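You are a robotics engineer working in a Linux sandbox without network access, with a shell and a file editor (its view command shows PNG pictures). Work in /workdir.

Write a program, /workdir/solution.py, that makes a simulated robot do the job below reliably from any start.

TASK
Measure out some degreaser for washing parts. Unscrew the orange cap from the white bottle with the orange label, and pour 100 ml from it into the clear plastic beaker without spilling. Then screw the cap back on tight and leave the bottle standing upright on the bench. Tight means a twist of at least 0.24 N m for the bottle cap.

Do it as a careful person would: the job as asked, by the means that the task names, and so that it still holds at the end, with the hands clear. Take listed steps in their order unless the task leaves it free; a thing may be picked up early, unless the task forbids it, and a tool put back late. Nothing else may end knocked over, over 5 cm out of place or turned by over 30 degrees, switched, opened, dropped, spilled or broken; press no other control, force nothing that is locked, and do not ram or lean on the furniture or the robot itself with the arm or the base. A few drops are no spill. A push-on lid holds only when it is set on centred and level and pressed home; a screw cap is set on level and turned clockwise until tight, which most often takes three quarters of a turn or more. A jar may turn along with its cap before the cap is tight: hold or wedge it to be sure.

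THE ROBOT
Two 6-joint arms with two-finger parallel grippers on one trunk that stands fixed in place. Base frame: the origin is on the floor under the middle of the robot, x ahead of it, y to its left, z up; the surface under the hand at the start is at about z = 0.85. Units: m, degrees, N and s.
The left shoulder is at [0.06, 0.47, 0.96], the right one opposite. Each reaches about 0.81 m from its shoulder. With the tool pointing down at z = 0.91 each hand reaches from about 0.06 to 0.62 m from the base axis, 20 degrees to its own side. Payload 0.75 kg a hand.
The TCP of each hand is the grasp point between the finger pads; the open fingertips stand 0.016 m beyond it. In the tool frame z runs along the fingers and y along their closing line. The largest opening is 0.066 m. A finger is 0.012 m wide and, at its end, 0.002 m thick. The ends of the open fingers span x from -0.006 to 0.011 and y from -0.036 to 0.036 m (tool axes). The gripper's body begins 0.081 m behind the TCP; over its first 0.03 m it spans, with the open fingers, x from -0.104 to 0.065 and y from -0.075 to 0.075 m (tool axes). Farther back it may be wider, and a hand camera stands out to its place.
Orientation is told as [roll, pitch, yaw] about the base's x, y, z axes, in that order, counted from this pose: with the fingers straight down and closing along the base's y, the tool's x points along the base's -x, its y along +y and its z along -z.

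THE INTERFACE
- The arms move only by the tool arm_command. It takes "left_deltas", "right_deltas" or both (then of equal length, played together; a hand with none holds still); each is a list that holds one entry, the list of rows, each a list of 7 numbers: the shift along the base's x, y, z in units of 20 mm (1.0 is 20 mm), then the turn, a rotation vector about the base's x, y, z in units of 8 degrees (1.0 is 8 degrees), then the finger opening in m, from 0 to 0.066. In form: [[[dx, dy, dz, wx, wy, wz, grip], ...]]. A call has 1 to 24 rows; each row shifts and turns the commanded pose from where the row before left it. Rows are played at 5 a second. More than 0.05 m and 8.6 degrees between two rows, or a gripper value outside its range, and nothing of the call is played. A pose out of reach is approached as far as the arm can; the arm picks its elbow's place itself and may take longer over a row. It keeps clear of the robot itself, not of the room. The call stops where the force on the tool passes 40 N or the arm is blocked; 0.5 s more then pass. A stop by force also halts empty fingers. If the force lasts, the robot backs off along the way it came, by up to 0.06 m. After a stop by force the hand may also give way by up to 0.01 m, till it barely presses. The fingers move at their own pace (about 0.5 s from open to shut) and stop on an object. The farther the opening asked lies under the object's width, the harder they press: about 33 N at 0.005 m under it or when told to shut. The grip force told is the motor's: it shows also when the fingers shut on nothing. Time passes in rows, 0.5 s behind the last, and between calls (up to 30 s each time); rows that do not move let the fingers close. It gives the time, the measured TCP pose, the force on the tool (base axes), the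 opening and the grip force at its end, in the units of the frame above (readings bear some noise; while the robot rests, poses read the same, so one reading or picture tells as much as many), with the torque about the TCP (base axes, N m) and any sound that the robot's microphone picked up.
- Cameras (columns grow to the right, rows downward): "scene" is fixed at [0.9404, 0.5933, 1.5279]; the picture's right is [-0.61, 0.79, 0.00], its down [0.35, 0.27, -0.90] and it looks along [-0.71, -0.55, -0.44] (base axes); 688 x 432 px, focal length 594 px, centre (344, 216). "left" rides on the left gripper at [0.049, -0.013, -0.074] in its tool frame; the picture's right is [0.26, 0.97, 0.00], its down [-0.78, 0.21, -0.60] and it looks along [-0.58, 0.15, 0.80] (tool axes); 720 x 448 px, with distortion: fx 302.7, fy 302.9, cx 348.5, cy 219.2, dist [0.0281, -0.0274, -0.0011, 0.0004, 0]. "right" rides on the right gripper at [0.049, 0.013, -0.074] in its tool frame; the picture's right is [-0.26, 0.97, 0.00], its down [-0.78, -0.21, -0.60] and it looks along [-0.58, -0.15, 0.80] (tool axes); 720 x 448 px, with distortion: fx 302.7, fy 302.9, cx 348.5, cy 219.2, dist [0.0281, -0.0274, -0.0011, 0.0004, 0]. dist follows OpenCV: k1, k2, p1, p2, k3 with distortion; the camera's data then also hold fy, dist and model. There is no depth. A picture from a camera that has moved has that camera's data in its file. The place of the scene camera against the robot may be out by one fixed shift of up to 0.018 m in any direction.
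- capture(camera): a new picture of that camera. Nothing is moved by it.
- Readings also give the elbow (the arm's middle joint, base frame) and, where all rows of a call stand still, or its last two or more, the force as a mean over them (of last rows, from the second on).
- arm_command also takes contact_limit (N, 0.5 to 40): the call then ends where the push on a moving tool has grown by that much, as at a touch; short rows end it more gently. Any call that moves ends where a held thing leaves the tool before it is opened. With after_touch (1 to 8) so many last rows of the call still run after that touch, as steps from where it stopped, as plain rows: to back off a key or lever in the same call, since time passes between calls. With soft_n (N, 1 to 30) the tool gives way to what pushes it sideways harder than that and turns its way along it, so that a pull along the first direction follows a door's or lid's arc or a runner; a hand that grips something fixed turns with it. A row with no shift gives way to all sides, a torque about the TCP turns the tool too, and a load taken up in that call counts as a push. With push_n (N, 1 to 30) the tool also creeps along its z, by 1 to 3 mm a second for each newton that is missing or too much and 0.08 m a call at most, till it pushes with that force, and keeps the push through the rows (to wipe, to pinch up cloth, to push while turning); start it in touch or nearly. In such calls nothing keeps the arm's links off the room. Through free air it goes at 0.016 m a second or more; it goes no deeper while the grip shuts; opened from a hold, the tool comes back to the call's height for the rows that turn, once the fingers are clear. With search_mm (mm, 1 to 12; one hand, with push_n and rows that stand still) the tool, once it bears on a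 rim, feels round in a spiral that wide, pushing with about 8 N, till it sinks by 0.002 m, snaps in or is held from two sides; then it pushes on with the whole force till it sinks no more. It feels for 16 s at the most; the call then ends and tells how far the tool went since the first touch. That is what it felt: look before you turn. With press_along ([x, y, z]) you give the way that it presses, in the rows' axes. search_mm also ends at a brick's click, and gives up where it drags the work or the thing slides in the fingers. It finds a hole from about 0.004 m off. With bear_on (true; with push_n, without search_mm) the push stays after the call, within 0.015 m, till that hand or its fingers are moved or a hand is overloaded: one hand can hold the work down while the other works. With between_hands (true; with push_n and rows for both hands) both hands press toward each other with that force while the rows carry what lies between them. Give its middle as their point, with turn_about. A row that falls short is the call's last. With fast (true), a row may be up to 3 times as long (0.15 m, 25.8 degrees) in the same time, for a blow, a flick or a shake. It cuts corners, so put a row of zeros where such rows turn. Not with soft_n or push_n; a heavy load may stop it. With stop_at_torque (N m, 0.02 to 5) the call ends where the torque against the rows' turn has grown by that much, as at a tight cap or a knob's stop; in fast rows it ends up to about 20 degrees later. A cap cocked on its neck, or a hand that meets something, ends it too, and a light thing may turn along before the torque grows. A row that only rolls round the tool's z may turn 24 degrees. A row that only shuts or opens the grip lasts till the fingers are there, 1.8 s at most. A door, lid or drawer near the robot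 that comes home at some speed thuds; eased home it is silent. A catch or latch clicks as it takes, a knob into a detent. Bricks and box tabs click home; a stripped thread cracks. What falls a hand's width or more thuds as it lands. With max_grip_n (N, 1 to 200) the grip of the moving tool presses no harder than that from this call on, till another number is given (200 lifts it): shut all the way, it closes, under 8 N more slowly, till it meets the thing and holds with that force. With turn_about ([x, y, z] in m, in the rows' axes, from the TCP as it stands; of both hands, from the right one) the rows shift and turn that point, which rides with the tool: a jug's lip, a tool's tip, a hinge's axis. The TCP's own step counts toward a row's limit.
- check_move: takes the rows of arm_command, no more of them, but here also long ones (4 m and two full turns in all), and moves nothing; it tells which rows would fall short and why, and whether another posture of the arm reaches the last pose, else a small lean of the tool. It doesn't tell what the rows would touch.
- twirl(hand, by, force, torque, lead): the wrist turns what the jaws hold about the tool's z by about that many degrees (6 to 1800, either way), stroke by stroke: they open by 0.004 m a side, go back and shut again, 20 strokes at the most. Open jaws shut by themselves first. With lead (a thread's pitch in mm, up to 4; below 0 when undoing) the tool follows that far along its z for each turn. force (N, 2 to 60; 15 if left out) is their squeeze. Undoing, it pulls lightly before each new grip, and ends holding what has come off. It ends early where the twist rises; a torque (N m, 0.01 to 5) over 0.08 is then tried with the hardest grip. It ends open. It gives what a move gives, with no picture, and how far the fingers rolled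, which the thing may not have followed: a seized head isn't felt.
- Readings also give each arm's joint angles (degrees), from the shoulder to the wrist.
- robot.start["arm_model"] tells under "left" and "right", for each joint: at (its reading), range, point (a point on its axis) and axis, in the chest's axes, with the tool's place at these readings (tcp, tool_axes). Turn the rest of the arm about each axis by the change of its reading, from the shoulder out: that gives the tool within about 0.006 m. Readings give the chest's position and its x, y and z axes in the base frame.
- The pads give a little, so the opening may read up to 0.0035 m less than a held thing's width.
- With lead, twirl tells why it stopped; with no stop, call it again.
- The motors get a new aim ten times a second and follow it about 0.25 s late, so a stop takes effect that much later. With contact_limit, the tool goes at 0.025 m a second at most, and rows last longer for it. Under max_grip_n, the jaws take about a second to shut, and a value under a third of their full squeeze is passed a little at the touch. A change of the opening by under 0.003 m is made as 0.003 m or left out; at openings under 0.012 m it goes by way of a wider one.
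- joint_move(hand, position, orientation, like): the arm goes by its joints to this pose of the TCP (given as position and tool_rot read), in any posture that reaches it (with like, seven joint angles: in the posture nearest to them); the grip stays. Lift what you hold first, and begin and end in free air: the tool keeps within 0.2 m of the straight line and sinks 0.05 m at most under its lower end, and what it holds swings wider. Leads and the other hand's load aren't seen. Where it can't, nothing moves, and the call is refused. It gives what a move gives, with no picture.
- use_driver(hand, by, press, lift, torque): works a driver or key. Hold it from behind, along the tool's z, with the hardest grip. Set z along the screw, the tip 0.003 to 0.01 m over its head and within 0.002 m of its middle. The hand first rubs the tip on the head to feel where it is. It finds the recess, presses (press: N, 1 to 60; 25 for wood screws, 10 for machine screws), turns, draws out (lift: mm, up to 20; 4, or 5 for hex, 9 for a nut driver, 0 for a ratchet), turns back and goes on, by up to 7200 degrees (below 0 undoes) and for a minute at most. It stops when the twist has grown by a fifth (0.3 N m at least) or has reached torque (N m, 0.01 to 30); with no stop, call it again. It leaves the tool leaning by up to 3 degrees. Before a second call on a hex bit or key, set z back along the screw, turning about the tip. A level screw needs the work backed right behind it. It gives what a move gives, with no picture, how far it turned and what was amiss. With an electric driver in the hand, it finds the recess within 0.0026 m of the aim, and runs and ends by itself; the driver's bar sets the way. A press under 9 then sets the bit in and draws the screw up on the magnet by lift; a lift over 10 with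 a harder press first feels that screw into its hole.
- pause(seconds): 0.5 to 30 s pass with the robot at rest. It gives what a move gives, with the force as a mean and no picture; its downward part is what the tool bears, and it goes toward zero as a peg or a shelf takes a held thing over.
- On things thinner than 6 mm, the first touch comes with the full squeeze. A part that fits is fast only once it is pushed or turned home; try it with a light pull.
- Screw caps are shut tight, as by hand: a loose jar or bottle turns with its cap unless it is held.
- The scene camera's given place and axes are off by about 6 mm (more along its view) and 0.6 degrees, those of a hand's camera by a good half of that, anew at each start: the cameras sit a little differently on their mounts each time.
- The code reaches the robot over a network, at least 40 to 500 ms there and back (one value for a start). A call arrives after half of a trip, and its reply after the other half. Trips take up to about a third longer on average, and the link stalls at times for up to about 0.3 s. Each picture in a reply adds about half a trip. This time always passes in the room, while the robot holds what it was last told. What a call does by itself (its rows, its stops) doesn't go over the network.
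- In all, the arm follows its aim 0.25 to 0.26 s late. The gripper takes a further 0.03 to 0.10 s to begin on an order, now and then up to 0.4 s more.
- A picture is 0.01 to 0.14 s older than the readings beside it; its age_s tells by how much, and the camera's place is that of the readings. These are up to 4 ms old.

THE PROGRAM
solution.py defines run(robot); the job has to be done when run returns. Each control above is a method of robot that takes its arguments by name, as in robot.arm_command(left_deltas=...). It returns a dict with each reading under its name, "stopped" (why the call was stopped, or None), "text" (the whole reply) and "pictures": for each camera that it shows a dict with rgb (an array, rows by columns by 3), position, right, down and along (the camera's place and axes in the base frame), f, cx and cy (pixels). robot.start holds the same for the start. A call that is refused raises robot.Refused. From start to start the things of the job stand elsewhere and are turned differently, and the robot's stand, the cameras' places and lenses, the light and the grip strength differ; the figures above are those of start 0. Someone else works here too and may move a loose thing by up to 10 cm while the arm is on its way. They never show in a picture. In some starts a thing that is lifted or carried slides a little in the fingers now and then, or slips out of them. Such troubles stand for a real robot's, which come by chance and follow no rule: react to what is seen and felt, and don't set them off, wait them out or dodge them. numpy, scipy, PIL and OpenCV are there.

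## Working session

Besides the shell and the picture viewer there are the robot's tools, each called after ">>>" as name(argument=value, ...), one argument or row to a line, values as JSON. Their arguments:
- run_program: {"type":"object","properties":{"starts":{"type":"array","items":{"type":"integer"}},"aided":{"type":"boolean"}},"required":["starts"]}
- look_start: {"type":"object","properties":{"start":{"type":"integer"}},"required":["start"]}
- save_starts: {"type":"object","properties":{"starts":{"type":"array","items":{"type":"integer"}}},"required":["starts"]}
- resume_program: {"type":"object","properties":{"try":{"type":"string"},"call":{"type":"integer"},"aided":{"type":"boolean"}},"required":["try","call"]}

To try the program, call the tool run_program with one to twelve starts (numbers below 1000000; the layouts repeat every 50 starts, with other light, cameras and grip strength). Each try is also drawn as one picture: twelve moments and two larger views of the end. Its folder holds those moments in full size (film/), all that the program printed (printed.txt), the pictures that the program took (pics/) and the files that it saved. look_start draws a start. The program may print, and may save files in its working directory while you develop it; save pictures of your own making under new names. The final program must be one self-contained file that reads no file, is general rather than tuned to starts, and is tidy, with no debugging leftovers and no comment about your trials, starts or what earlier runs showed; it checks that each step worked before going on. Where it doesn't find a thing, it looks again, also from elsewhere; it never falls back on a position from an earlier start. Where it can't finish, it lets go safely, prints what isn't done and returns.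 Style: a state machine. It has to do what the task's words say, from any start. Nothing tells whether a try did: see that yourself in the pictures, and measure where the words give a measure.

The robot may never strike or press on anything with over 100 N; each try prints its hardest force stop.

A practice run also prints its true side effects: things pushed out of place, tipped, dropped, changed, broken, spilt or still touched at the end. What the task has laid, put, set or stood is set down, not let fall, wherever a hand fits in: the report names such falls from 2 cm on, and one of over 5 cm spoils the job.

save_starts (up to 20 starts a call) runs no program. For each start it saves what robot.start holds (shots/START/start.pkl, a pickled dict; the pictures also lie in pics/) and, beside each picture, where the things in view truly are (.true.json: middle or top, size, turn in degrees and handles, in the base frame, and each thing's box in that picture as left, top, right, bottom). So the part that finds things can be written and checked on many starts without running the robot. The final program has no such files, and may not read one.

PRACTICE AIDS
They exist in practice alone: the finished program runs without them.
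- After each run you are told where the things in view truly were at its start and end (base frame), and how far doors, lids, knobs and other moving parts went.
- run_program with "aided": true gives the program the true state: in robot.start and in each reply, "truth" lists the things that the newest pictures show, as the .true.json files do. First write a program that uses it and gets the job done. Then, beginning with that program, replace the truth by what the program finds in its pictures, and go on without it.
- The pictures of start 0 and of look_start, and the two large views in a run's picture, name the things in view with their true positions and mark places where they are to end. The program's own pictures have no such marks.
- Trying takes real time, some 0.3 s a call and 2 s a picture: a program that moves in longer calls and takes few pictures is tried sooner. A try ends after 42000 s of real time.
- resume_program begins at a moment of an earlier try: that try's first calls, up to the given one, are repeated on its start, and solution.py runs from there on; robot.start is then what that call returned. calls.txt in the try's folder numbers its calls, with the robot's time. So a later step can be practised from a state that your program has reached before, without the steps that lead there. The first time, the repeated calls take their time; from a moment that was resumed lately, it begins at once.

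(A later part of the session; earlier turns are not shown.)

```bash
cd /workdir && sed -n 1,400p src/g_job.py
```

```text
# ---------------------------------------------------------------- the job

WRIST_END, CAP_GRIP, CAP_PLAY = 165, 0.001, 0.0025
BODY_WIDTHS, BOTTLE_WIDTHS, CAP_WIDTHS = (0.056, 0.0655), (0.022, 0.0655), (0.026, 0.037)
SAFE_TILT, LAST_TILT, PULSE, STOP_LAG = 58.0, 106.0, 5.0, 1.8
HOOK_TILT, HOOK_SHIFT = 8.0, 0.0045
TIGHT, FIRM = 0.29, 0.36
WATCH_RAY = (-0.25, 0.05, 1.0)
WATCHES = (((0.26, 0.34, 1.26), (0.45, 0.03, 0.93)), ((0.30, 0.20, 1.28), (0.45, -0.20, 0.90)),
           ((0.28, 0.40, 1.30), (0.45, 0.18, 0.93)), ((0.38, 0.28, 1.22), (0.42, -0.08, 0.90)))
MOST_VISITS = {"survey": 6, "fetch": 2, "straddle": 8, "regrip": 6, "bring": 24, "unscrew": 6, "seat": 5, "tighten": 7, "let_go": 3}
MOST_POURS = 5


class Job:
    """The state machine. Each state is a method that checks its own work and returns the next state.

    Each arm reads the same spot differently. Places are kept as the right arm reads them.
    """

    def __init__(self, robot):
        self.rig = Rig(robot)
        self.left, self.right = self.rig.left, self.rig.right
        self.visits = Counter()
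        self.bench = BENCH            # its height as the scene camera sees it
        self.bottle = None            # the bottle where it stands, or last stood
        self.beaker_at = None         # the middle of the beaker's rim
        self.edge = None              # the x of the bench's front edge
        self.to_room = np.zeros(3)    # from the right arm's places to the scene camera's
        self.to_left = None           # from the right arm's places to the left arm's
        self.azimuth = None           # from where the right hand holds the standing bottle
        self.held = None              # the bottle in the right tool's frame
        self.girth = None             # the opening with which it was taken; it shrinks as the bottle comes to lean
        self.aloft = self.stood = False  # whether it is off the bench, and whether it has been brought to a stand
        self.cap = None               # the cap in the left tool's frame, told as the bottle that it would close
        self.mouth = None             # the bottle as the left camera last saw it
        self.beaker = None            # the beaker as the left camera last saw it
        self.rim = None               # where the rim has proved to be while pouring
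        self.way = None               # from where the right hand pours
        self.tilt = self.reached = 0.0  # the bottle's tilt now, and when it last poured
        self.dry = 0.0                # the tint of the beaker's wall before anything went in
        self.level = self.volume = 0.0  # what the beaker last showed, and last showed at rest
        self.flow = 0.0
        self.turned, self.idle = 0.0, 0.0  # how far the cap is screwed on, and the twist while it turned freely
        self.opened = self.dosed = self.tight = self.standing = False

    def run(self):
        state = self.survey
        while state:
            name = state.__name__
            self.visits[name] += 1
            if self.visits[name] > MOST_VISITS.get(name, 12):
                self.give_up()
                break
            try:
                state = state()
            except Setback as setback:
                print(f"{name}: {setback}")
                state = self.take_stock
        self.report()

    @property
    def to_pour(self):
        """After too many failed pours the bottle is at least closed again."""
        return not self.dosed and self.visits["carry"] < MOST_POURS

    @property
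    def unmoved(self):
        """Whether the capped bottle stands as it was found. Once carried it may lean, and is no mark to measure from."""
        return not (self.opened or self.aloft or self.stood)

    # ------------------------------------------------------------ looking

    def watch(self, number=0):
        """Takes the left hand up and out of the way, to where it overlooks the bench."""
        eye, point = WATCHES[number]
        goal = gazing(np.array(eye), point, WATCH_RAY, (-1, 0, 0))
        if norm(goal.p - self.left.pose.p) > 0.03:
            self.left.swing_to(goal)

    def park(self):
        """Takes the left hand to its side, first up and back from what it is close to."""
        left, way = self.left, PARK.p - self.left.pose.p
        if norm(way) > 0.04:
            with suppress(Setback):
                left.go(left.pose.shifted(0.2 * way + np.clip(1.09 - left.pose.p[2], 0, 0.06) * UP), 0.02, 0.02, 2)
            left.swing_to(PARK)

    def views(self):
        """Pictures to search in, from ever more places."""
        yield self.rig.scene()
        for number in range(len(WATCHES)):
            self.watch(number)
            yield self.left.look()
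            if number % 2:
                yield self.rig.scene()

    def find_both(self, view, near=None):
        """The capped bottle and the beaker, or None for each. The scene camera tells distance best by the bench's height."""
        bottle, beaker = find_bottle(view) if self.unmoved else None, find_beaker(view, near)
        if view.on_hand:
            return bottle, beaker
        if bottle and beaker:
            self.bench = (bottle.p[2] + beaker.p[2]) / 2
        return bottle and grounded(view, bottle, CAP_MIDDLE, self.bench), beaker and grounded(view, beaker, RIM, self.bench)

    def survey(self):
        self.watch()
        self.stood, bottle, beaker, gap = False, None, None, None
        for view in self.views():
            seen, seen_beaker = self.find_both(view)
            bottle, beaker, gap = bottle or seen, beaker or seen_beaker, gap or seen and edge_gap(view, seen)
            if bottle and beaker and gap:
                self.bottle = Pose([*(bottle.at(CAP_MIDDLE) - self.to_room)[:2], BENCH])
                self.beaker_at, self.edge = beaker.at(RIM) - self.to_room, self.bottle.p[0] - gap
                self.watch()
                return self.approach
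        missing = "the bottle" if bottle is None else "the beaker" if beaker is None else "the bench's edge"
        raise Setback(f"{missing} is not to be seen")

    def look_round(self):
        """Looks where the beaker and the bench's edge are, measured from the bottle. What is hidden is taken to have stayed."""
        measured = False
        for look in (self.rig.scene, self.left.look):
            view = look()
            bottle, beaker = self.find_both(view, self.beaker_at + self.to_room)
            shift = self.to_room
            if bottle and norm((bottle.at(CAP_MIDDLE) - self.bottle.at(CAP_MIDDLE))[:2]) < 0.07:
                shift, gap = (bottle.at(CAP_MIDDLE) - self.bottle.at(CAP_MIDDLE)) * [1, 1, 0], edge_gap(view, bottle)
                if gap and not measured and abs(self.bottle.p[0] - gap - self.edge) < 0.05:
                    self.edge, measured = self.bottle.p[0] - gap, True
            if not view.on_hand:
                self.beaker_at, self.to_room = self.beaker_at + self.to_room - shift, shift
            if beaker:
                self.beaker_at = beaker.at(RIM) - shift
                if measured or not self.unmoved:
                    return

    # ------------------------------------------------------------ taking the bottle

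    def hover(self, azimuth, height, back, within):
        """Brings the right hand to a place by the bottle and looks. Returns how far the top was from where it was thought."""
        cap = self.bottle.at(CAP_MIDDLE)
        goal = side_grip(cap, azimuth, cap[2] - BENCH - CAP_MIDDLE + height, back)
        self.right.go(goal.turned(swing(UP, self.bottle.axis)), 0.02 if back else 0.01, within, 6)
        seen = (track_open_bottle if self.opened else track_bottle)(self.right.look(), self.bottle)
        if seen is None:
            raise Setback("the right hand does not see the bottle")
        self.bottle = seen if back < 0.1 else Pose(seen.at(CAP_MIDDLE) - CAP_MIDDLE * UP)
        return norm(seen.at(CAP_MIDDLE) - cap)

    def approach(self):
        """Looks at the bottle from well before it and chooses the way to it."""
        if self.right.read("joint angles")[5] > 0:
            self.right.swing_to(Pose([0.42, -0.27, 1.11], pointing(28, 0)))
        straight = bearing(self.bottle.p - SHOULDER["right"]) - 8
        self.right.go(side_grip(self.bottle.p, straight, 0.245, 0.2), 0.04, 0.02)
        self.hover(straight, 0.18, 0.2, 0.008)
        if not self.choose_way():
            return self.fetch
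        return self.straddle if self.hover(self.azimuth, 0.175, 0.08, 0.004) < 0.025 else self.approach

    def choose_way(self):
        self.look_round()
        way = berth(self.bottle.p, self.beaker_at)
        if way:
            self.azimuth = way[1]
        return way is not None

    def fetch(self):
        """Where the right hand has no way to the bottle, the left one carries it by its cap to a better place."""
        left, seen = self.left, Pose([*(self.bottle.p + self.to_room)[:2], BENCH])
        shift = (stand_for(self.bottle.p, self.beaker_at, self.edge, self.to_room)[0] - self.bottle.p) * [1, 1, 0]
        axes = cap_grip(seen.p, seen.p + shift)
        left.swing_to(before_cap(seen, axes))
        for back in (0.04, 0.02, 0.0, 0.0):
            seen = self.sight_cap(seen)
            left.go(Pose(seen.at(CAP_TOP - 0.004) - back * axes[:, 2], axes), 0.008, 0.002)
        left.grip(0.0)
        if not left.holds(CAP_WIDTHS):
            raise Setback("the left hand missed the cap")
        left.rise(0.018)
        left.go(left.pose.shifted(shift), 0.012, 0.008)
        left.land()
        self.free_left()
        left.go(left.pose.shifted(-0.06 * axes[:, 2]), 0.015, 0.02, 1)
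        return self.survey

    def straddle(self):
        """The bottle is as wide as the open fingers, so they go round its neck and slide down over the shoulder."""
        if not self.opened and not self.choose_way():
            return self.approach
        miss = self.hover(self.azimuth, 0.175, 0.08, 0.004)
        if miss > 0.012:
            return self.straddle if miss < 0.03 or self.opened else self.approach
        self.hover(self.azimuth, 0.170, 0.0, 0.003)
        for _ in range(3):
            if self.hover(self.azimuth, 0.150, 0.0, 0.0015) < 0.002:
                break
        return self.grasp

    def grasp(self):
        right = self.right
        start, neck = right.pose, self.bottle.at(0.150)
        for drop in (0.023, 0.150 - GRIP_HEIGHT):
            right.go(Pose(neck - drop * UP, start.R), 0.005, 0.003, 3)
        return self.shut_right()

    def regrip(self):
        """The bottle has slid in the fingers. Now that it stands they open, so that it rights itself, and follow it down."""
        goal = self.right.pose.shifted((GRIP_HEIGHT + 0.003 - self.held.p[0]) * UP)
        print("the bottle has slid in the fingers")
        self.right.ease(0.008)
        self.right.grip(OPEN)
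        self.right.go(goal, 0.005, 0.003, 3)
        return self.shut_right()

    def shut_right(self):
        self.right.ease(0.008)
        self.right.grip(0.0)
        if not self.right.holds(BODY_WIDTHS):
            raise Setback("the right hand missed the bottle")
        self.girth = self.right.width
        self.note_standing()
        return self.bring

    def note_standing(self):
        """Takes the bottle to stand on the bench between the right fingers."""
        pose, floor = self.right.pose, self.bottle.p[2]
        self.aloft, self.held = False, grip_at(pose.p[2] - floor)
        self.bottle = Pose([*(pose @ self.held).p[:2], floor], self.bottle.R)

    def check_hold(self):
        """Whether the right fingers are still on the bottle's body. Up on its shoulder, their opening tells how high."""
        if not self.right.holds(BOTTLE_WIDTHS):
            raise Setback("the bottle is not in the right hand")
        if not self.right.holds(BODY_WIDTHS):
            self.held = grip_at(np.interp(self.right.width, (0.030, BODY_WIDTHS[0]), (0.168, 0.140)))
        return self.right.holds(BODY_WIDTHS)

    def need_hold(self):
        if not self.check_hold() or self.held.p[0] > HIGHEST_GRIP:
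            raise Setback("the bottle has slid down too far")

    # ------------------------------------------------------------ moving the bottle

    def clearance(self, tool):
        """How far the right hand and the bottle in it would be from the beaker."""
        return gap_to(self.beaker_at, tool.place(np.vstack([HAND_SHAPE, self.held.place(surface(BODY))])))

    def lift(self):
        """Takes the bottle off the bench. Far out the shoulder is too weak for that, so the bottle is slid in first."""
        arm, height, self.aloft = self.right, self.right.pose.p[2], True
        for _ in range(7):
            inward = bearing(SHOULDER["right"] - arm.pose.p)
            ways = [0.016 * heading(inward + off) for off in (0, 25, -25, 50, -50)]
            ways = [way for way in ways if self.clearance(arm.pose.shifted(way)) > 0.01
                    and (way[0] > -0.003 or arm.pose.p[0] + way[0] > self.edge + LEAST_GAP)]
            while (strain(arm.pose) < 1 or not ways) and arm.aim.p[2] - arm.pose.p[2] < 0.06:
                if not arm.nudge(0.012 * UP, pace=0.006):
                    break
                if arm.pose.p[2] > height + 0.008:
                    return
            self.need_hold()
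            if not ways:
                break
            arm.ease(0.03)
            arm.nudge(ways[0], pace=0.004)
        raise Setback("the right arm does not lift the bottle")

    def haul(self, goal, pace):
        """Carries the bottle through free air. The stretched arm's friction may read as a push, so a stop is not final."""
        for _ in range(3):
            with suppress(Setback):
                return self.right.go(goal, pace, 0.008, 3)
            self.check_hold()
            pace = 0.006
        self.right.go(goal, pace, 0.008, 3)

    def bring(self):
        """Stands the bottle where the left hand reaches its top from above."""
        self.look_round()
        to_left = self.to_room if self.to_left is None else self.to_left
        place, azimuth = stand_for(self.bottle.p, self.beaker_at, self.edge, to_left)
        inside = self.bottle.p[0] > self.edge + LEAST_GAP - 0.006
        if self.stood and inside and self.clearance(holding(self.bottle, self.azimuth, self.held)) > 0.003:
            place, azimuth = self.bottle.p, self.azimuth
        shift = (place - self.bottle.p) * [1, 1, 0]
        if norm(shift) > 0.005 and not self.aloft:
            self.lift()
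        if self.aloft:
            self.bottle = self.bottle.turned(turn((azimuth - self.azimuth) * UP)).shifted(shift)
            self.azimuth = azimuth
            self.set_down()
            slid = self.held.p[0] > GRIP_HEIGHT + 0.015 or self.right.width < self.girth - 0.0018
            return self.regrip if slid else self.bring
        if not self.opened:
            return self.centre
        return self.carry if self.to_pour else self.offer

    def set_down(self):
        """Carries the bottle to its stand, just over the bench or high where the beaker is in the way, and lands it."""
        self.check_hold()
        start, low = self.right.pose, holding(self.bottle.shifted(0.02 * UP), self.azimuth, self.held)
        if start.p[2] > low.p[2] + 0.04 or min(map(self.clearance, between(start, low, 8))) < 0.012:
            high = low.shifted((RIM + 0.02) * UP)
            self.haul(start.shifted(max(high.p[2] - start.p[2], 0) * UP), 0.01)
            self.haul(high, 0.015)
            self.haul(low.shifted(0.025 * UP), 0.008)
        else:
            self.haul(low, 0.015)
        self.right.land()
        self.check_hold()
        self.note_standing()
        self.stood = True

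    # ------------------------------------------------------------ taking the cap off

    def in_line(self, bottle, height):
        """The left tool's pose on the bottle's axis at some height, rolled as it is now."""
        now = self.left.pose
        return Pose(bottle.at(height), swing(now.axis, -bottle.axis) @ now.R)

    def sight_cap(self, guess):
        seen = track_cap(self.left.look(), guess)
        if seen is None:
            raise Setback("the left hand does not see the cap")
        self.mouth = seen
        return seen

    def centre(self):
        """Brings the open left hand over the cap."""
        place = np.r_[(self.bottle.p + (self.to_room if self.to_left is None else self.to_left))[:2], BENCH]
        azimuth = bearing(place - SHOULDER["left"])
        self.left.swing_to(Pose(place + (CAP_TOP + 0.075) * UP - 0.02 * heading(azimuth), pointing(azimuth, 82)))
        seen = self.sight_cap(Pose(place))
        known, self.to_left = self.to_left is not None, seen.at(CAP_TOP) - CAP_TOP * UP - self.bottle.p
        if not known and room("left", self.in_line(seen, CAP_TOP + 0.04)) < 12:
            self.stood = False
            return self.bring
        self.left.go(self.in_line(seen, CAP_TOP + 0.04), 0.015, 0.004)
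        return self.unscrew if self.to_pour else self.retake

    def close_in(self):
        """Gets the open left fingers round the cap, deep enough to keep it but short of the ring under it."""
        left, seen = self.left, self.mouth
        for tries_left in reversed(range(9)):
            seen = self.sight_cap(seen)
            goal = self.in_line(seen, CAP_TOP + CAP_GRIP)
            miss = left.pose.inverse.place(goal.p)
            slack = 1 if tries_left > 1 else 2
            if miss[2] > 0.027:
                left.go(self.in_line(seen, CAP_TOP + 0.022), 0.01, 0.003)
            elif abs(miss[2]) > slack * CAP_PLAY or norm(miss[:2]) > 0.005 or angle(goal.axis, left.pose.axis) > slack * 1.3:
                left.settle(goal, 0.002)
            elif norm(miss[:2]) > slack * 0.0015:
                left.steer(goal.p - left.pose.p)
            else:
                return seen
        raise Setback("the left hand does not get round the cap")

    def take_cap(self, wrist):
        """Shuts the left hand on the cap, along the bottle's axis and with the wrist at some angle."""
        left, self.cap = self.left, None
        if left.opening != OPEN:
            left.grip(OPEN)
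        left.roll(left.wrist - wrist)
        seen = self.close_in()
        cap = left.pose.inverse @ seen
        left.grip(0.0)
        if not left.holds(CAP_WIDTHS):
            raise Setback("the left hand missed the cap")
        self.cap = cap

    def pull_cap(self):
        """Lifts the cap gently. Where it holds on to the bottle, the hand goes back down."""
        left = self.left
        start, bottle_height = left.pose, self.right.pose.p[2]
        for _ in range(8):
            left.nudge(-0.008 * start.axis, pace=0.004)
            if self.right.pose.p[2] > bottle_height + 0.004 or not left.holds(CAP_WIDTHS):
                break
            if left.pose.p[2] > start.p[2] + 0.02:
                self.opened, self.mouth = True, start @ self.cap
                self.sight_mouth(0.008)
                left.go(left.pose.shifted(0.04 * UP), 0.015, 0.015)
                return True
        if left.holds(CAP_WIDTHS):
            left.go(start, 0.005, 0.002)
        return False

    def unscrew(self):
        """Turns the cap as far as the wrist goes. If it doesn't come off then, it gets another turn."""
        self.take_cap(-WRIST_END)
        self.left.roll(-2 * WRIST_END, -0.0025, 15)
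        if not self.pull_cap():
            return self.unscrew
        return self.carry if self.to_pour else self.offer
```

```bash
cd /workdir && sed -n 400,790p src/g_job.py
```

```text
        return self.carry if self.to_pour else self.offer

    def past_cap(self, settle=0.5):
        """A picture of the left camera, with the cap in the fingers masked out. Notes where the cap has shifted."""
        view = self.left.look(settle)
        if not self.left.holds(CAP_WIDTHS):
            raise Setback("the cap is not in the left hand")
        fingers, view.hidden = view.hidden, np.zeros_like(view.hidden)
        cap, (sure,) = refind(view, view.tool @ self.cap, loose_cap, CAP_MIDDLE, 0.003, 1.0)
        if sure > 0.5:
            self.cap = self.cap.shifted(view.tool.inverse.place(cap.at(CAP_MIDDLE)) - self.cap.at(CAP_MIDDLE))
        if sure < 0.7:
            other, (surer,) = refind(view, view.tool @ self.cap, loose_cap, CAP_MIDDLE, 0.012, 20)
            if surer > max(sure + 0.05, 0.65):
                cap, self.cap = other, view.tool.inverse @ other
        view.hidden = fingers
        view.hide(cap.place(surface(CAP)), 2)
        return view

    def sight_mouth(self, slide):
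        seen = track_open_bottle(self.past_cap(), self.mouth, slide)
        if seen is None:
            raise Setback("the left hand does not see the open bottle")
        self.mouth = seen

    # ------------------------------------------------------------ pouring

    def over_beaker(self, tilt, rise=0.0):
        return tipped(self.rim, self.way, tilt, self.held).shifted(rise * UP)

    def carry(self):
        """Takes the open bottle upright to a place over the beaker."""
        self.left.swing_to(PARK)
        self.look_round()
        self.rim = np.array([*self.beaker_at[:2], self.bottle.p[2] + RIM])
        self.way = pour_way(self.rim, self.held, self.edge)
        self.lift()
        start, goal = self.right.pose, self.over_beaker(0, 0.035)
        self.haul(Pose([*(start.p - 0.015 * unit(start.p - SHOULDER["right"]))[:2], goal.p[2]], start.R), 0.01)
        self.need_hold()
        self.haul(goal, 0.015)
        return self.take_aim

    def sight_beaker(self, view, still):
        """Finds the beaker anew. If it is farther off than 'still' it has been moved, and the rim's place follows."""
        seen = track_beaker(view, self.beaker)
        if seen is None:
            raise Setback("the left hand does not see the beaker")
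        shift, self.beaker = (seen.at(RIM) - self.beaker.at(RIM)) * [1, 1, 0], seen
        if norm(shift) > still:
            self.rim, self.beaker_at, self.dry = self.rim + shift, self.beaker_at + shift, 0.0
        return norm(shift) > still

    def sight_spout(self, view, *slides):
        """Measures the rim's place from the bottle's mouth, if the picture shows it."""
        read, level = self.right.pose @ self.held, swing(UP, self.beaker.axis)
        guess = read.turned(level, self.rim).shifted(self.beaker.at(RIM) - self.rim)
        for slide in slides if view.shows(view.project(guess.at(MOUTH)), 15) else ():
            seen, (ring, white, *_) = refind(view, guess, open_bottle, MOUTH, slide)
            if ring > 0.7 and white > 0.5:
                self.rim = read.at(MOUTH) - level.T @ (seen.at(MOUTH) - self.beaker.at(RIM))
                return True
        return False

    def take_aim(self):
        """Tilts the bottle short of pouring and sets it over the beaker, as one picture shows both."""
        self.beaker = Pose([*(self.beaker_at + self.to_room)[:2], BENCH])
        self.left.swing_to(lookout(self.beaker.at(0.075), 0.37, 36))
        if self.sight_beaker(self.past_cap(), 0.045):
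            return self.follow_beaker
        for tilt in (20, 40, SAFE_TILT):
            self.tilt = tilt
            self.right.go(self.over_beaker(tilt, 0.025), 0.012, 0.008, 2)
        self.held = find_hold(self.right.look(), False) or self.held
        self.need_hold()
        sightings, still = 0, 0.015
        for elevation in (30, 37, 25, 33):
            view = self.past_cap()
            if self.sight_beaker(view, still):
                return self.follow_beaker
            if self.sight_spout(view, *((0.015, 0.04) if sightings else (0.06, 0.025))):
                self.right.go(self.over_beaker(self.tilt), 0.008, 0.004)
                sightings, still = sightings + 1, 0.015
                if sightings == 2:
                    break
            else:
                self.left.go(lookout(self.beaker.at(0.075), 0.35, elevation), 0.012, 0.006)
                still = 0.03
        if not sightings:
            raise Setback("the left hand does not see the bottle's mouth")
        self.left.go(lookout(self.beaker.at(0.035), 0.27, 33), 0.012, 0.006)
        view = self.past_cap()
        if self.sight_beaker(view, 0.03):
            raise Setback("the beaker was moved")
        if self.level:
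            return self.resume
        self.dry = wall_tint(view, self.beaker)
        return self.pour

    def follow_beaker(self):
        print("the beaker was moved")
        self.set_upright()
        self.park()
        self.way = pour_way(self.rim, self.held, self.edge)
        self.haul(self.over_beaker(0, 0.035), 0.012)
        return self.take_aim

    def tip(self, tilt):
        """Rolls the bottle to some tilt and keeps its mouth over the beaker."""
        miss = self.over_beaker(tilt).p - self.right.pose.p
        spin, self.tilt = (self.tilt - tilt) * self.right.aim.axis, tilt
        if not self.right.nudge(miss * (norm(miss) > 0.005), spin, 0.01):
            raise Setback("the right arm was stopped while pouring")

    def rock(self, spins):
        """Tilts the bottle by the wrist alone, by so many degrees in each row."""
        if not self.right.follow([(np.zeros(3), -spin * self.right.aim.axis) for spin in spins]):
            raise Setback("the right arm was stopped while pouring")
        self.tilt += sum(spins)

    def gauge(self):
        """Reads the level, and keeps track of the beaker and the bottle's mouth."""
        view = self.past_cap(0)
        self.need_hold()
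        if self.sight_beaker(view, 0.012):
            raise Setback("the beaker was moved")
        volume = volume_of(wall_tint(view, self.beaker) - self.dry)
        self.level = volume or self.level
        self.sight_spout(view, 0.012, 0.035)
        return volume

    def pour(self):
        """Tilts on while the level rises too slowly. The stream makes waves, so it is stopped well short of the dose."""
        marks, unread = [], 0
        now = tipped_at = self.rig.time
        while self.tilt < LAST_TILT:
            volume = self.gauge()
            tilt = self.reached = self.tilt
            cycle, now = self.rig.time - now, self.rig.time
            unread = unread + 1 if marks and not volume else 0
            self.flow = 8.0
            if volume:
                marks = [mark for mark in marks if mark[0] > now - 6.5] + [(now, volume)]
                if len(marks) > 2:
                    times, volumes = np.transpose(marks)
                    self.flow, volume = np.polyfit(times - now, volumes, 1)
            if unread > 1 or volume + (STOP_LAG + cycle) * np.clip(self.flow, 3.5, 10) > DOSE - 8:
                self.rock([-PULSE / 2] * 2)
                return self.top_up
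            if not marks:
                tilt, tipped_at = tilt + max((88 - tilt) / 8, min(0.6 * cycle, 1.1)), now
            elif self.flow < 2.4 and now > tipped_at + 5:
                tilt, tipped_at = tilt + 1, now
            self.tip(tilt)
        raise Setback("the bottle gives no more")

    def resume(self):
        """Goes on with a pour that was broken off, from a little short of its tilt."""
        goal, self.flow = self.reached - PULSE - 1.5, 0.0
        while self.tilt < goal:
            self.tip(min(self.tilt + 4, goal))
            self.gauge()
        return self.top_up

    def top_up(self):
        """Reads the calm level and adds what is missing in pulses. 'gain' is what a pulse of full length is thought to give."""
        gain, share = 3.2 * np.clip(self.flow, 4, 10), 0.0
        for _ in range(14):
            self.rig.call("pause", seconds=2.0)
            volume = self.gauge()
            if volume < self.volume - 15:
                raise Setback("the level is not to be read")
            if share:
                gain = max(0.6 * (volume - self.volume) / share, 0.5 * gain)
            self.volume, missing = volume, DOSE - volume
            if missing < 2:
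                self.dosed = True
                return self.put_back
            if missing > 40:
                self.tip(self.tilt + PULSE)
                return self.pour
            self.tip(self.tilt + np.clip((missing - gain) / 18, 0.3 * (gain < missing), 1))
            rows = int(np.clip(16 * missing / max(gain, 7) - 2, 0, 14))
            share, self.reached = (rows + 2) / 16, self.tilt + PULSE
            self.rock([PULSE / 5] * 5 + [0] * rows + [-PULSE / 5] * 5)
        raise Setback("the level does not reach the dose")

    def set_upright(self):
        for tilt in (75, 66, SAFE_TILT, 40, 20, 0):
            if tilt < self.tilt:
                self.right.go(self.over_beaker(tilt, min(0.001 * (85 - tilt), 0.03)), 0.012, 0.008, 2)
                self.tilt = tilt

    def put_back(self):
        self.set_upright()
        self.park()
        return self.bring

    # ------------------------------------------------------------ putting the cap on

    def over_mouth(self, lift):
        """The left tool's pose with the cap in line with the bottle and so far over its seat."""
        cap = self.left.pose @ self.cap
        tool = self.left.pose.turned(swing(cap.axis, self.mouth.axis), cap.at(CAP_MIDDLE))
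        return tool.shifted(self.mouth.at(CAP_MIDDLE + lift) - cap.at(CAP_MIDDLE))

    def cap_gap(self):
        """How high the cap in the left hand is over its seat."""
        return float((self.left.pose @ self.cap).at(CAP_MIDDLE)[2] - self.mouth.at(CAP_MIDDLE)[2])

    def offer(self):
        """Brings the cap over the mouth, with the wrist wound back. Each further try looks from another side."""
        left, self.mouth = self.left, Pose(self.bottle.p + self.to_left)
        azimuth = bearing(self.mouth.p - SHOULDER["left"])
        aside = 0.02 * heading(110 * self.visits["offer"]) * (self.visits["offer"] > 1)
        left.swing_to(Pose(self.mouth.at(CAP_TOP + 0.075) - 0.015 * heading(azimuth) + aside, pointing(azimuth, 82, -WRIST_END + 15)))
        left.roll(left.wrist - WRIST_END)
        self.sight_mouth(0.03)
        left.go(self.over_mouth(0.045), 0.012, 0.004)
        self.sight_mouth(0.008)
        self.to_left = self.mouth.at(CAP_TOP) - CAP_TOP * UP - self.bottle.p
        return self.seat

    def hook(self, low):
        """Lowers the cap aslant, with its skirt beyond one side of the neck, draws it back against the neck and levels it."""
        left = self.left
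        goal = self.over_mouth(0.022)
        goal = goal.turned(turn(HOOK_TILT * np.cross(UP, low)), (goal @ self.cap).at(CAP[0][0])).shifted(HOOK_SHIFT * low)
        left.go(goal, 0.008, 0.002)
        left.steer(goal.p - left.pose.p)
        left.nudge((0.007 - self.cap_gap()) * UP, pace=0.003)
        left.rub(-0.010 * low, 0.003)
        goal = self.over_mouth(self.cap_gap() - 0.008)
        left.nudge(goal.p - left.pose.p, turn_of(goal.R @ left.pose.R.T), 0.003)

    def seat(self):
        """Gets the cap down over the neck. Where it stays on the rim, the next try is from another side."""
        left = self.left
        for attempt in range(3):
            left.go(self.over_mouth(0.028), 0.008, 0.002)
            self.sight_mouth(0.005)
            self.hook(heading(bearing(left.pose.p - SHOULDER["left"]) + 90 + 120 * attempt))
            self.past_cap()
            if self.cap_gap() < 0.0075:
                self.opened, self.turned = False, 0.0
                askew = norm(self.cap.at(CAP_MIDDLE)[:2]) > 0.003 or angle(self.cap.axis, -UP) > 4
                return self.retake if askew else self.tighten
            left.rise(0.012)
        raise Setback("the cap does not go onto the neck")

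    def retake(self):
        self.take_cap(WRIST_END)
        self.left.ease(-0.002)
        return self.tighten

    def tighten(self):
        """Screws the cap down till the twist rises, then on in small steps till it is firm or the wrist is at its end."""
        left, start, free = self.left, self.left.wrist, True
        if not self.turned:
            left.roll(40, 0.0004)
            self.idle = float(np.clip(left.twist, 0.03, 0.08))
            free = left.roll(160, 0.0015, 14, stop_at_torque=0.2)
        if free:
            left.roll(left.wrist + WRIST_END - 12, 0.0008, 2.5, stop_at_torque=0.12)
        twists, twist = [0.0], 0.0
        while left.wrist > -WRIST_END - 5 and twist < FIRM and len(twists) < 20:
            left.roll(1.5)
            twists.append(left.twist - self.idle)
            twist = np.mean(twists[-2:])
        self.turned += start - left.wrist
        if not left.holds(CAP_WIDTHS):
            raise Setback("the left hand slipped off the cap")
        if twist > (TIGHT if len(twists) == 20 else FIRM):
            if self.turned < 150 and self.visits["seat"] < 3:
                print("the cap has jammed on its thread")
                return self.unscrew
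            self.tight = True
            return self.let_go
        if max(twists) < 0.1 and self.pull_cap():
            print("the cap has not taken its thread")
            return self.offer
        return self.retake

    # ------------------------------------------------------------ letting go

    def free_left(self):
        """Opens the left hand and takes it up from the bottle."""
        left, self.cap = self.left, None
        left.grip(OPEN)
        if left.pose.p[2] < BENCH + CAP_TOP + 0.06:
            left.go(left.pose.shifted(0.06 * UP), 0.012, 0.01)

    def raise_right(self, height):
        """Opens the right hand and lets it slide up the bottle to some height over its foot."""
        self.right.grip(OPEN)
        self.right.rise(self.bottle.p[2] + height - self.right.pose.p[2])
        self.held = None

    def withdraw_right(self):
        right = self.right
        if norm((right.pose.p - self.bottle.p)[:2]) < 0.06:
            self.raise_right(0.163)
            right.go(right.pose.shifted(0.03 * UP - 0.1 * right.pose.axis), 0.015, 0.03, 1)

    def let_go(self):
        """The open right fingers still rub on the bottle, so the left hand holds it down while they slide off upward."""
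        with suppress(Setback):
            self.raise_right(0.138)
        self.free_left()
        self.withdraw_right()
        seen = self.sight_cap(Pose(self.bottle.p + self.to_left))
        self.standing = angle(seen.axis, UP) < 15
        self.left.swing_to(PARK)
        return None

    # ------------------------------------------------------------ setbacks

    def take_stock(self):
        """Stops any flow, sees what each hand still holds and goes on with what is left to do."""
        left, right = self.left, self.right
        if self.held and right.opening == 0 and not right.holds(BOTTLE_WIDTHS):
            print("the bottle has slipped from the right hand")
            self.bottle = Pose([*right.pose.p[:2], self.bottle.p[2]])
            self.held, self.aloft, self.stood, self.tilt = None, False, False, 0.0
        if self.tilt > 70:
            self.rock([-4] * 3)
        self.set_upright()
        if self.tight:
            return self.let_go
        if self.opened and not left.holds(CAP_WIDTHS):
            print("the cap has slipped from the left hand")
            return self.give_up
        if not self.opened:
            if self.held is None and left.holds(CAP_WIDTHS):
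                left.land()
            self.free_left()
        if self.held:
            return self.put_back if right.opening == 0 else self.shut_right
        if self.bottle:
            self.withdraw_right()
        return self.straddle if self.opened else self.survey

    def lay_cap(self):
        left, rest = self.left, np.array([self.edge + 0.1, 0.33, BENCH])
        azimuth = bearing(rest - SHOULDER["left"])
        left.go(left.pose.shifted(0.05 * UP), 0.012, 0.015)
        left.swing_to(Pose(rest + 0.2 * UP, pointing(azimuth, 88)))
        left.go(Pose(rest + 0.06 * UP, pointing(azimuth, 88)), 0.015, 0.008)
        left.land()
        left.ease(0.012)

    def give_up(self):
        """Sets down what the hands hold and takes them away."""
        with suppress(Setback):
            if self.aloft:
                self.put_back()
        with suppress(Setback):
            if self.aloft:
                self.set_down()
        with suppress(Setback):
            if self.opened and self.left.holds(CAP_WIDTHS):
                self.lay_cap()
        with suppress(Setback):
            if self.held and not self.aloft:
                self.raise_right(0.138)
        with suppress(Setback):
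            self.free_left()
            self.park()
        with suppress(Setback):
            if self.bottle and not self.held:
                self.withdraw_right()

    def report(self):
        checks = ((self.dosed, f"the dose is not poured (about {self.level:.0f} ml are in the beaker)"),
                  (self.volume < 1.1 * DOSE, f"too much was poured (about {self.volume:.0f} ml)"),
                  (self.tight, "the cap is not screwed back on tight"),
                  (self.standing, "the bottle was not seen standing free"))
        faults = [text for good, text in checks if not good]
        print("Not done: " + "; ".join(faults) if faults else f"Done: about {self.volume:.0f} ml poured, cap tight, bottle standing")


def run(robot):
    Job(robot).run()
```

```bash
cd /workdir && cat src/c_find.py src/d_level.py
```

```text
# ---------------------------------------------------------------- finding the things

def body(view, pose, top):
    points, normal, cue = outline(view, pose, BODY, any_edge, 140, [top])
    keep = points[:, 2] < BODY[-1][0] - 0.002
    return points[keep], normal[keep], cue


def from_below(view, pose):
    return (view.eye - pose.at(BODY[-1][0])) @ pose.axis < 0


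def closed_bottle(view, pose, play=0.0):
    top = RING[:1] + tuple((height + play, radius) for height, radius in CAP)
    return [outline(view, pose, top, orange_edge, 56, [BODY] if from_below(view, pose) else []),
            body(view, pose, top)]


def open_bottle(view, pose):
    if from_below(view, pose):
        return [outline(view, pose, RING, orange_edge, 48, [BODY]), body(view, pose, RING + NECK[1:])]
    return [outline(view, pose, RING, orange_edge, 48, [NECK]), body(view, pose, RING + NECK[1:]),
            hoop(view, pose, MOUTH, BORE, dark_inside, 32)]


def held_bottle(view, pose, capped):
    """The bottle's sides, shoulder and orange top, as the hand that holds it sees them from below."""
    points, normal, cue = outline(view, pose, BODY, any_edge, 200)
    top = points[:, 2] > BODY[2][0] - 0.002
    return [(points[~top], normal[~top], cue), (points[top], normal[top], white_inside),
            outline(view, pose, RING[:1] + CAP if capped else RING, orange_edge, 64, [BODY])]


def loose_cap(view, pose):
    return [outline(view, pose, CAP, orange_edge, 72)]


def beaker(view, pose):
    return [hoop(view, pose, RIM, RIM_RADIUS, white_line, 72), outline(view, pose, BEAKER, dim_inside, 128, [BEAKER_TOP])]


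def orange_spots(view):
    """Places of what could be the cap, judged by colour and size."""
    spots = []
    for level in (0.085, 0.13, 0.18):
        mask = cv2.morphologyEx((view.orange > level).astype(np.uint8), cv2.MORPH_OPEN, np.ones((3, 3)))
        for edge in cv2.findContours(mask, cv2.RETR_EXTERNAL, cv2.CHAIN_APPROX_NONE)[0]:
            if cv2.contourArea(edge) > 60:
                rays = view.rays(edge[:, 0].astype(float))
                middle = unit(rays.max(0) + rays.min(0))
                spot = view.eye + middle * 0.0195 / np.linalg.norm(np.cross(rays, middle), axis=1).max()
                if all(norm(spot - other) > 0.06 * norm(spot - view.eye) for other in spots):
                    spots.append(spot)
    return spots


def whiteness(view, pose):
    """The share of the bottle's shoulder, on the camera's side, that looks white."""
    points = pose.place(np.vstack([circle(0.140, 0.028, 24), circle(0.148, 0.024, 24)]))
    outward = points - pose.at(0.144)
    uv = view.project(points[outward @ (view.eye - pose.at(0.144)) > 0])
    colours = sample(view.smooth, uv[view.shows(uv)]) if view.shows(uv).sum() > 5 else np.zeros((1, 3))
    return float(np.mean((colours.min(1) > 0.62 * colours.max(1)) & (colours.max(1) > 60)))


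def find_bottle(view):
    """The pose of the capped bottle standing in view, or None."""
    best, found = 0.0, None
    for spot in orange_spots(view):
        distance, rise = norm(spot - view.eye), BENCH + CAP_MIDDLE - spot[2]
        if abs(rise) > 0.03 + 0.15 * distance:
            continue
        if not view.on_hand:
            spot = spot + (spot - view.eye) * rise / (spot - view.eye)[2]
        if not in_work_area(spot):
            continue
        prior, rise = Pose([spot[0], spot[1], BENCH]), view.doubt * (distance + 0.25)
        pose = fit(view, Pose(spot - CAP_MIDDLE * UP), lambda p: closed_bottle(view, p)[:1], CAP_MIDDLE,
                   (7, 4, 2), 0.3, rise, prior=prior)
        if support(view, pose, closed_bottle(view, pose)[:1]) < 0.3:
            continue
        if view.on_hand:
            pose = best_of(view, closed_bottle(view, pose)[1:], leaned(pose, CAP_MIDDLE, 12, 1.5))[0]
        pose = fit(view, pose, lambda p: closed_bottle(view, p), CAP_MIDDLE,
                   (6, 4, 3, 2) if view.on_hand else (4, 3, 2), 0.3, rise, 8 if view.on_hand else 0.5, prior)
        contours = closed_bottle(view, pose)
        cap, white = (support(view, pose, [c]) for c in contours)
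        merit = cap + white + whiteness(view, pose)
        if len(contours[0][0]) >= 28 and cap > 0.65 and white > 0.4 and merit > max(best, 2.15):
            best, found = merit, pose
    return found


def in_work_area(point):
    return 0.18 < point[0] < 0.72 and -0.45 < point[1] < 0.40


def find_beaker(view, near=None):
    """The pose of the beaker, by its white rim; None if it isn't in view."""
    ridges = np.clip((blur(view.pale, 0.8) - blur(view.pale, 2.5)) / 0.15, -0.5, 1) * (1 - view.hidden)
    ridges = blur(ridges, 0.8)
    spans = ((0.2, 0.7), (-0.42, 0.25)) if near is None else [(c - 0.13, c + 0.13) for c in near[:2]]
    heights = np.arange(-0.03, 0.031, 0.01) if view.on_hand else [0.0]
    grid = np.stack(np.meshgrid(*(np.arange(a, b, 0.003) for a, b in spans), BENCH + np.array(heights)), -1).reshape(-1, 3)
    grid = grid[view.shows(view.project(grid + RIM * UP), 0)]
    if not len(grid):
        return None
    score = 0
    for point in circle(RIM, RIM_RADIUS, 28):
        score = score + sample(ridges, view.project(grid + point))
    best, found = 0.0, None
    for _ in range(5):
        pose = prior = Pose(grid[score.argmax()])
        score[np.linalg.norm(grid - pose.p, axis=1) < 0.02] = -np.inf
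        rise = view.doubt * norm(pose.p - view.eye)
        pose = fit(view, pose, lambda p: beaker(view, p)[:1], RIM, (5, 3, 2), 0.05, rise, 4 if view.on_hand else 0.5, prior)
        rim = beaker(view, pose)[:1]
        inner, outer = ([hoop(view, pose, RIM, RIM_RADIUS * k, white_line, 72)] for k in (0.8, 1.2))
        merit = support(view, pose, rim) - 0.5 * (support(view, pose, inner) + support(view, pose, outer))
        if len(rim[0][0]) >= 30 and merit > best:
            best, found = merit, pose
    return found if best > (0.6 if view.on_hand else 0.4) else None


def refind(view, guess, contours_of, pivot, slide=0.012, lean=6.0):
    """The pose of a thing that is known to lie about at 'guess', and the support of each contour."""
    pose = best_of(view, contours_of(view, guess), slid(view, guess, pivot, slide))[0]
    pose = fit(view, pose, lambda p: contours_of(view, p), pivot, (6, 4), slide, slide, lean, guess)
    pose = best_of(view, contours_of(view, pose), leaned(pose, pivot, lean, 1.0))[0]
    pose = fit(view, pose, lambda p: contours_of(view, p), pivot, (4, 3, 2, 2), slide, slide, lean, guess)
    return pose, [support(view, pose, [contour]) for contour in contours_of(view, pose)]


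def track_bottle(view, guess):
    """The capped bottle, looked for first where it is thought to be and then all over the picture."""
    if view.shows(view.project(guess.at(CAP_MIDDLE))):
        pose, (cap, white) = refind(view, guess, closed_bottle, CAP_MIDDLE, 0.015)
        if cap > 0.8 and white > 0.6:
            return pose
    return find_bottle(view)


def track_cap(view, guess):
    """The bottle as its cap would close it: a loose cap stands higher on the neck, and the pose is raised with it."""
    fits = []
    for play in (0.0, 0.002, 0.004):
        pose, (cap, white) = refind(view, guess, partial(closed_bottle, play=play), CAP_MIDDLE, 0.015)
        fits.append((cap * (white > 0.6), play, pose.shifted(play * pose.axis)))
        if fits[-1][0] > 0.93:
            break
    sure, _, pose = max(fits)
    return pose if sure > 0.75 else find_bottle(view) or (pose if sure > 0.55 else None)


def track_open_bottle(view, guess, slide=0.012):
    """The open bottle, looked for first where it is thought to be, then farther off and leaning every way."""
    best, found = 0.0, None
    for start, reach in [(guess, slide)] + [(pose, slide + 0.028) for pose in leaned(guess, MOUTH, 8, 8)]:
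        pose, (ring, white, *_) = refind(view, start, open_bottle, MOUTH, reach, 5)
        if ring > 0.8 and white > 0.65:
            return pose
        if ring > 0.5 and white > 0.4 and ring + white > best:
            best, found = ring + white, pose
    return found


def grip_at(height, depth=0.0, lean=0.0):
    """The bottle in the right tool's frame: held at some height over its foot, and so far out and leaning away."""
    axes = turn([0, lean - 90, 0])
    return Pose(depth * UP - height * axes[:, 2], axes)


def find_hold(view, capped):
    """The bottle in the right tool's frame, by that hand's camera; None if the picture doesn't tell."""
    contours_of = partial(held_bottle, view, capped=capped)

    def merit(pose):
        return np.dot([support(view, pose, [contour]) for contour in contours_of(pose)], (1.0, 0.7, 0.5))

    rough = []
    for height, lean in product(np.arange(0.08, 0.135, 0.01), range(-30, 31, 12)):
        steps = product(np.arange(-0.004, 0.005, 0.002), np.arange(-0.02, 0.011, 0.002), range(-5, 6, 2))
        trials = [view.tool @ grip_at(height + up, depth, lean + more) for up, depth, more in steps]
        rough += best_of(view, contours_of(view.tool @ grip_at(height, 0, lean)), trials)
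    fits = [fit(view, pose, contours_of, 0.1, (8, 5, 3, 2), 0.003, 0.004, 2) for pose in sorted(rough, key=merit)[-12:]]
    pose = max(fits, key=merit)
    return view.tool.inverse @ pose if merit(pose) > 1.1 else None


def track_beaker(view, guess):
    """The beaker, looked for first where it is thought to be and then round about."""
    for search in (lambda: guess, lambda: find_beaker(view, guess.p), lambda: find_beaker(view)):
        start = search()
        if start:
            pose, (rim, wall) = refind(view, start, beaker, RIM, 0.008)
            if rim > 0.6 and wall > 0.4:
                return pose
    return None


def grounded(view, pose, pivot, height):
    """The pose, slid along the line of sight till its foot is at some height."""
    sight = pose.at(pivot) - view.eye
    return pose.shifted(sight * (height - pose.p[2]) / sight[2])


def edge_gap(view, foot):
    """How far a bottle stands from the bench's front edge, where the warm cork ends; None if that isn't in view."""
    gaps, sides = np.arange(0.0, 0.40, 0.002), np.arange(-0.3, 0.3, 0.004)[:, None]
    warmth = np.log((view.smooth[..., 0] + 30) / (view.smooth[..., 2] + 30))
    best, found = 0.15, None
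    for skew in np.arange(-0.12, 0.121, 0.02):
        flat = np.stack(np.broadcast_arrays(skew * sides - gaps, sides, 0.0), -1)
        uv = view.project(Pose(foot.p, swing(UP, foot.axis)).place(flat))
        values, shown = sample(warmth, uv), view.shows(uv)
        counted = shown[:, :-6] & shown[:, 6:]
        step = ((values[:, :-6] - values[:, 6:]) * counted).sum(0) / np.maximum(counted.sum(0), 60)
        step = gaussian_filter1d(step, 1.5)
        if step.max() > best:
            best, found = step.max(), float(gaps[step.argmax() + 3])
    behind, _, above = (view.eye - foot.p) * [-1, 1, 1]
    return found and found - BENCH_FACE * max(behind - found, 0) / above


def finger_edges(view, tool):
    """The edges of the open fingers' ends, as the hand's own camera sees them."""
    contours = []
    for side in (1, -1):
        outer, inner = np.array([[0.0055, side * 0.0352, 0.0224], [-0.0055, side * 0.0352, 0.0224]])
        lines = (outer + np.outer(np.linspace(0.002, 0.030, 24), [0.221, side * 0.374, -1]),
                 outer + np.outer(np.linspace(0.15, 0.85, 8), inner - outer),
                 inner + np.outer(np.linspace(0.003, 0.035, 24), [-0.196, 0, -1]))
        middle = view.project(tool.place([0, side * 0.042, -0.01]))
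        for points in lines:
            uv = view.project(tool.place(points))
            contours.append((points, normals(uv, np.gradient(uv, axis=0), middle)))
    return [(*map(np.vstack, zip(*contours)), dark_inside)]


def camera_error(view, tool):
    """How far a hand's camera sits from its given place (tool axes), and how well the picture bears that out."""
    steps = np.arange(-0.010, 0.0101, 0.001)
    trials = [tool.shifted(tool.R @ [x, y, z]) for x in steps for y in steps for z in (-0.005, 0, 0.005)]
    seen = best_of(view, finger_edges(view, tool), trials)[0]
    seen = fit(view, seen, lambda p: finger_edges(view, p), 0, (8, 5, 3, 2), 0.005, 0.005, prior=tool)
    return -tool.inverse.place(seen.p), support(view, seen, finger_edges(view, seen))


# ---------------------------------------------------------------- reading the level

LEVELS = np.arange(-0.004, 0.042, 0.00025)
POOL_RADIUS, POOL_FLOOR, ML_PER_METRE = 0.040, 0.0012, 5100.0


def wall_tint(view, pose):
    """How blue the picture is along the beaker's far wall, a row for each of LEVELS; nan where it is hidden."""
    around = np.radians(bearing(pose.inverse.place(view.eye)) + np.arange(130, 231))
    points = np.stack(np.broadcast_arrays(POOL_RADIUS * np.cos(around), POOL_RADIUS * np.sin(around), LEVELS[:, None]), -1)
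    uv = view.project(pose.place(points))
    colours = np.log(sample(view.smooth, uv) + 15)
    return np.where(view.shows(uv), colours[..., 2] - colours[..., 0], np.nan)


def volume_of(tint):
    """The level lies where the tint falls. The deeper the pool, the bluer it is; a shallow one reads as nothing."""
    tint = tint[:, np.isfinite(tint).all(0)]
    if tint.shape[1] < 30:
        raise Setback("the level is not in view")
    profile = np.median(tint, 1)
    fall = -gaussian_filter1d(profile, 4, order=1, mode="nearest") * (LEVELS > POOL_FLOOR + 0.003)
    top = fall.argmax()
    if fall[top] < 0.0055 or np.median(profile[:top]) - np.median(profile[top:]) < 0.02 + 2.5 * LEVELS[top]:
        return 0.0
    weight = np.maximum(fall - 0.6 * fall[top], 0) * (abs(LEVELS - LEVELS[top]) < 0.003)
    return float(np.average(LEVELS, weights=weight) - POOL_FLOOR) * ML_PER_METRE
```

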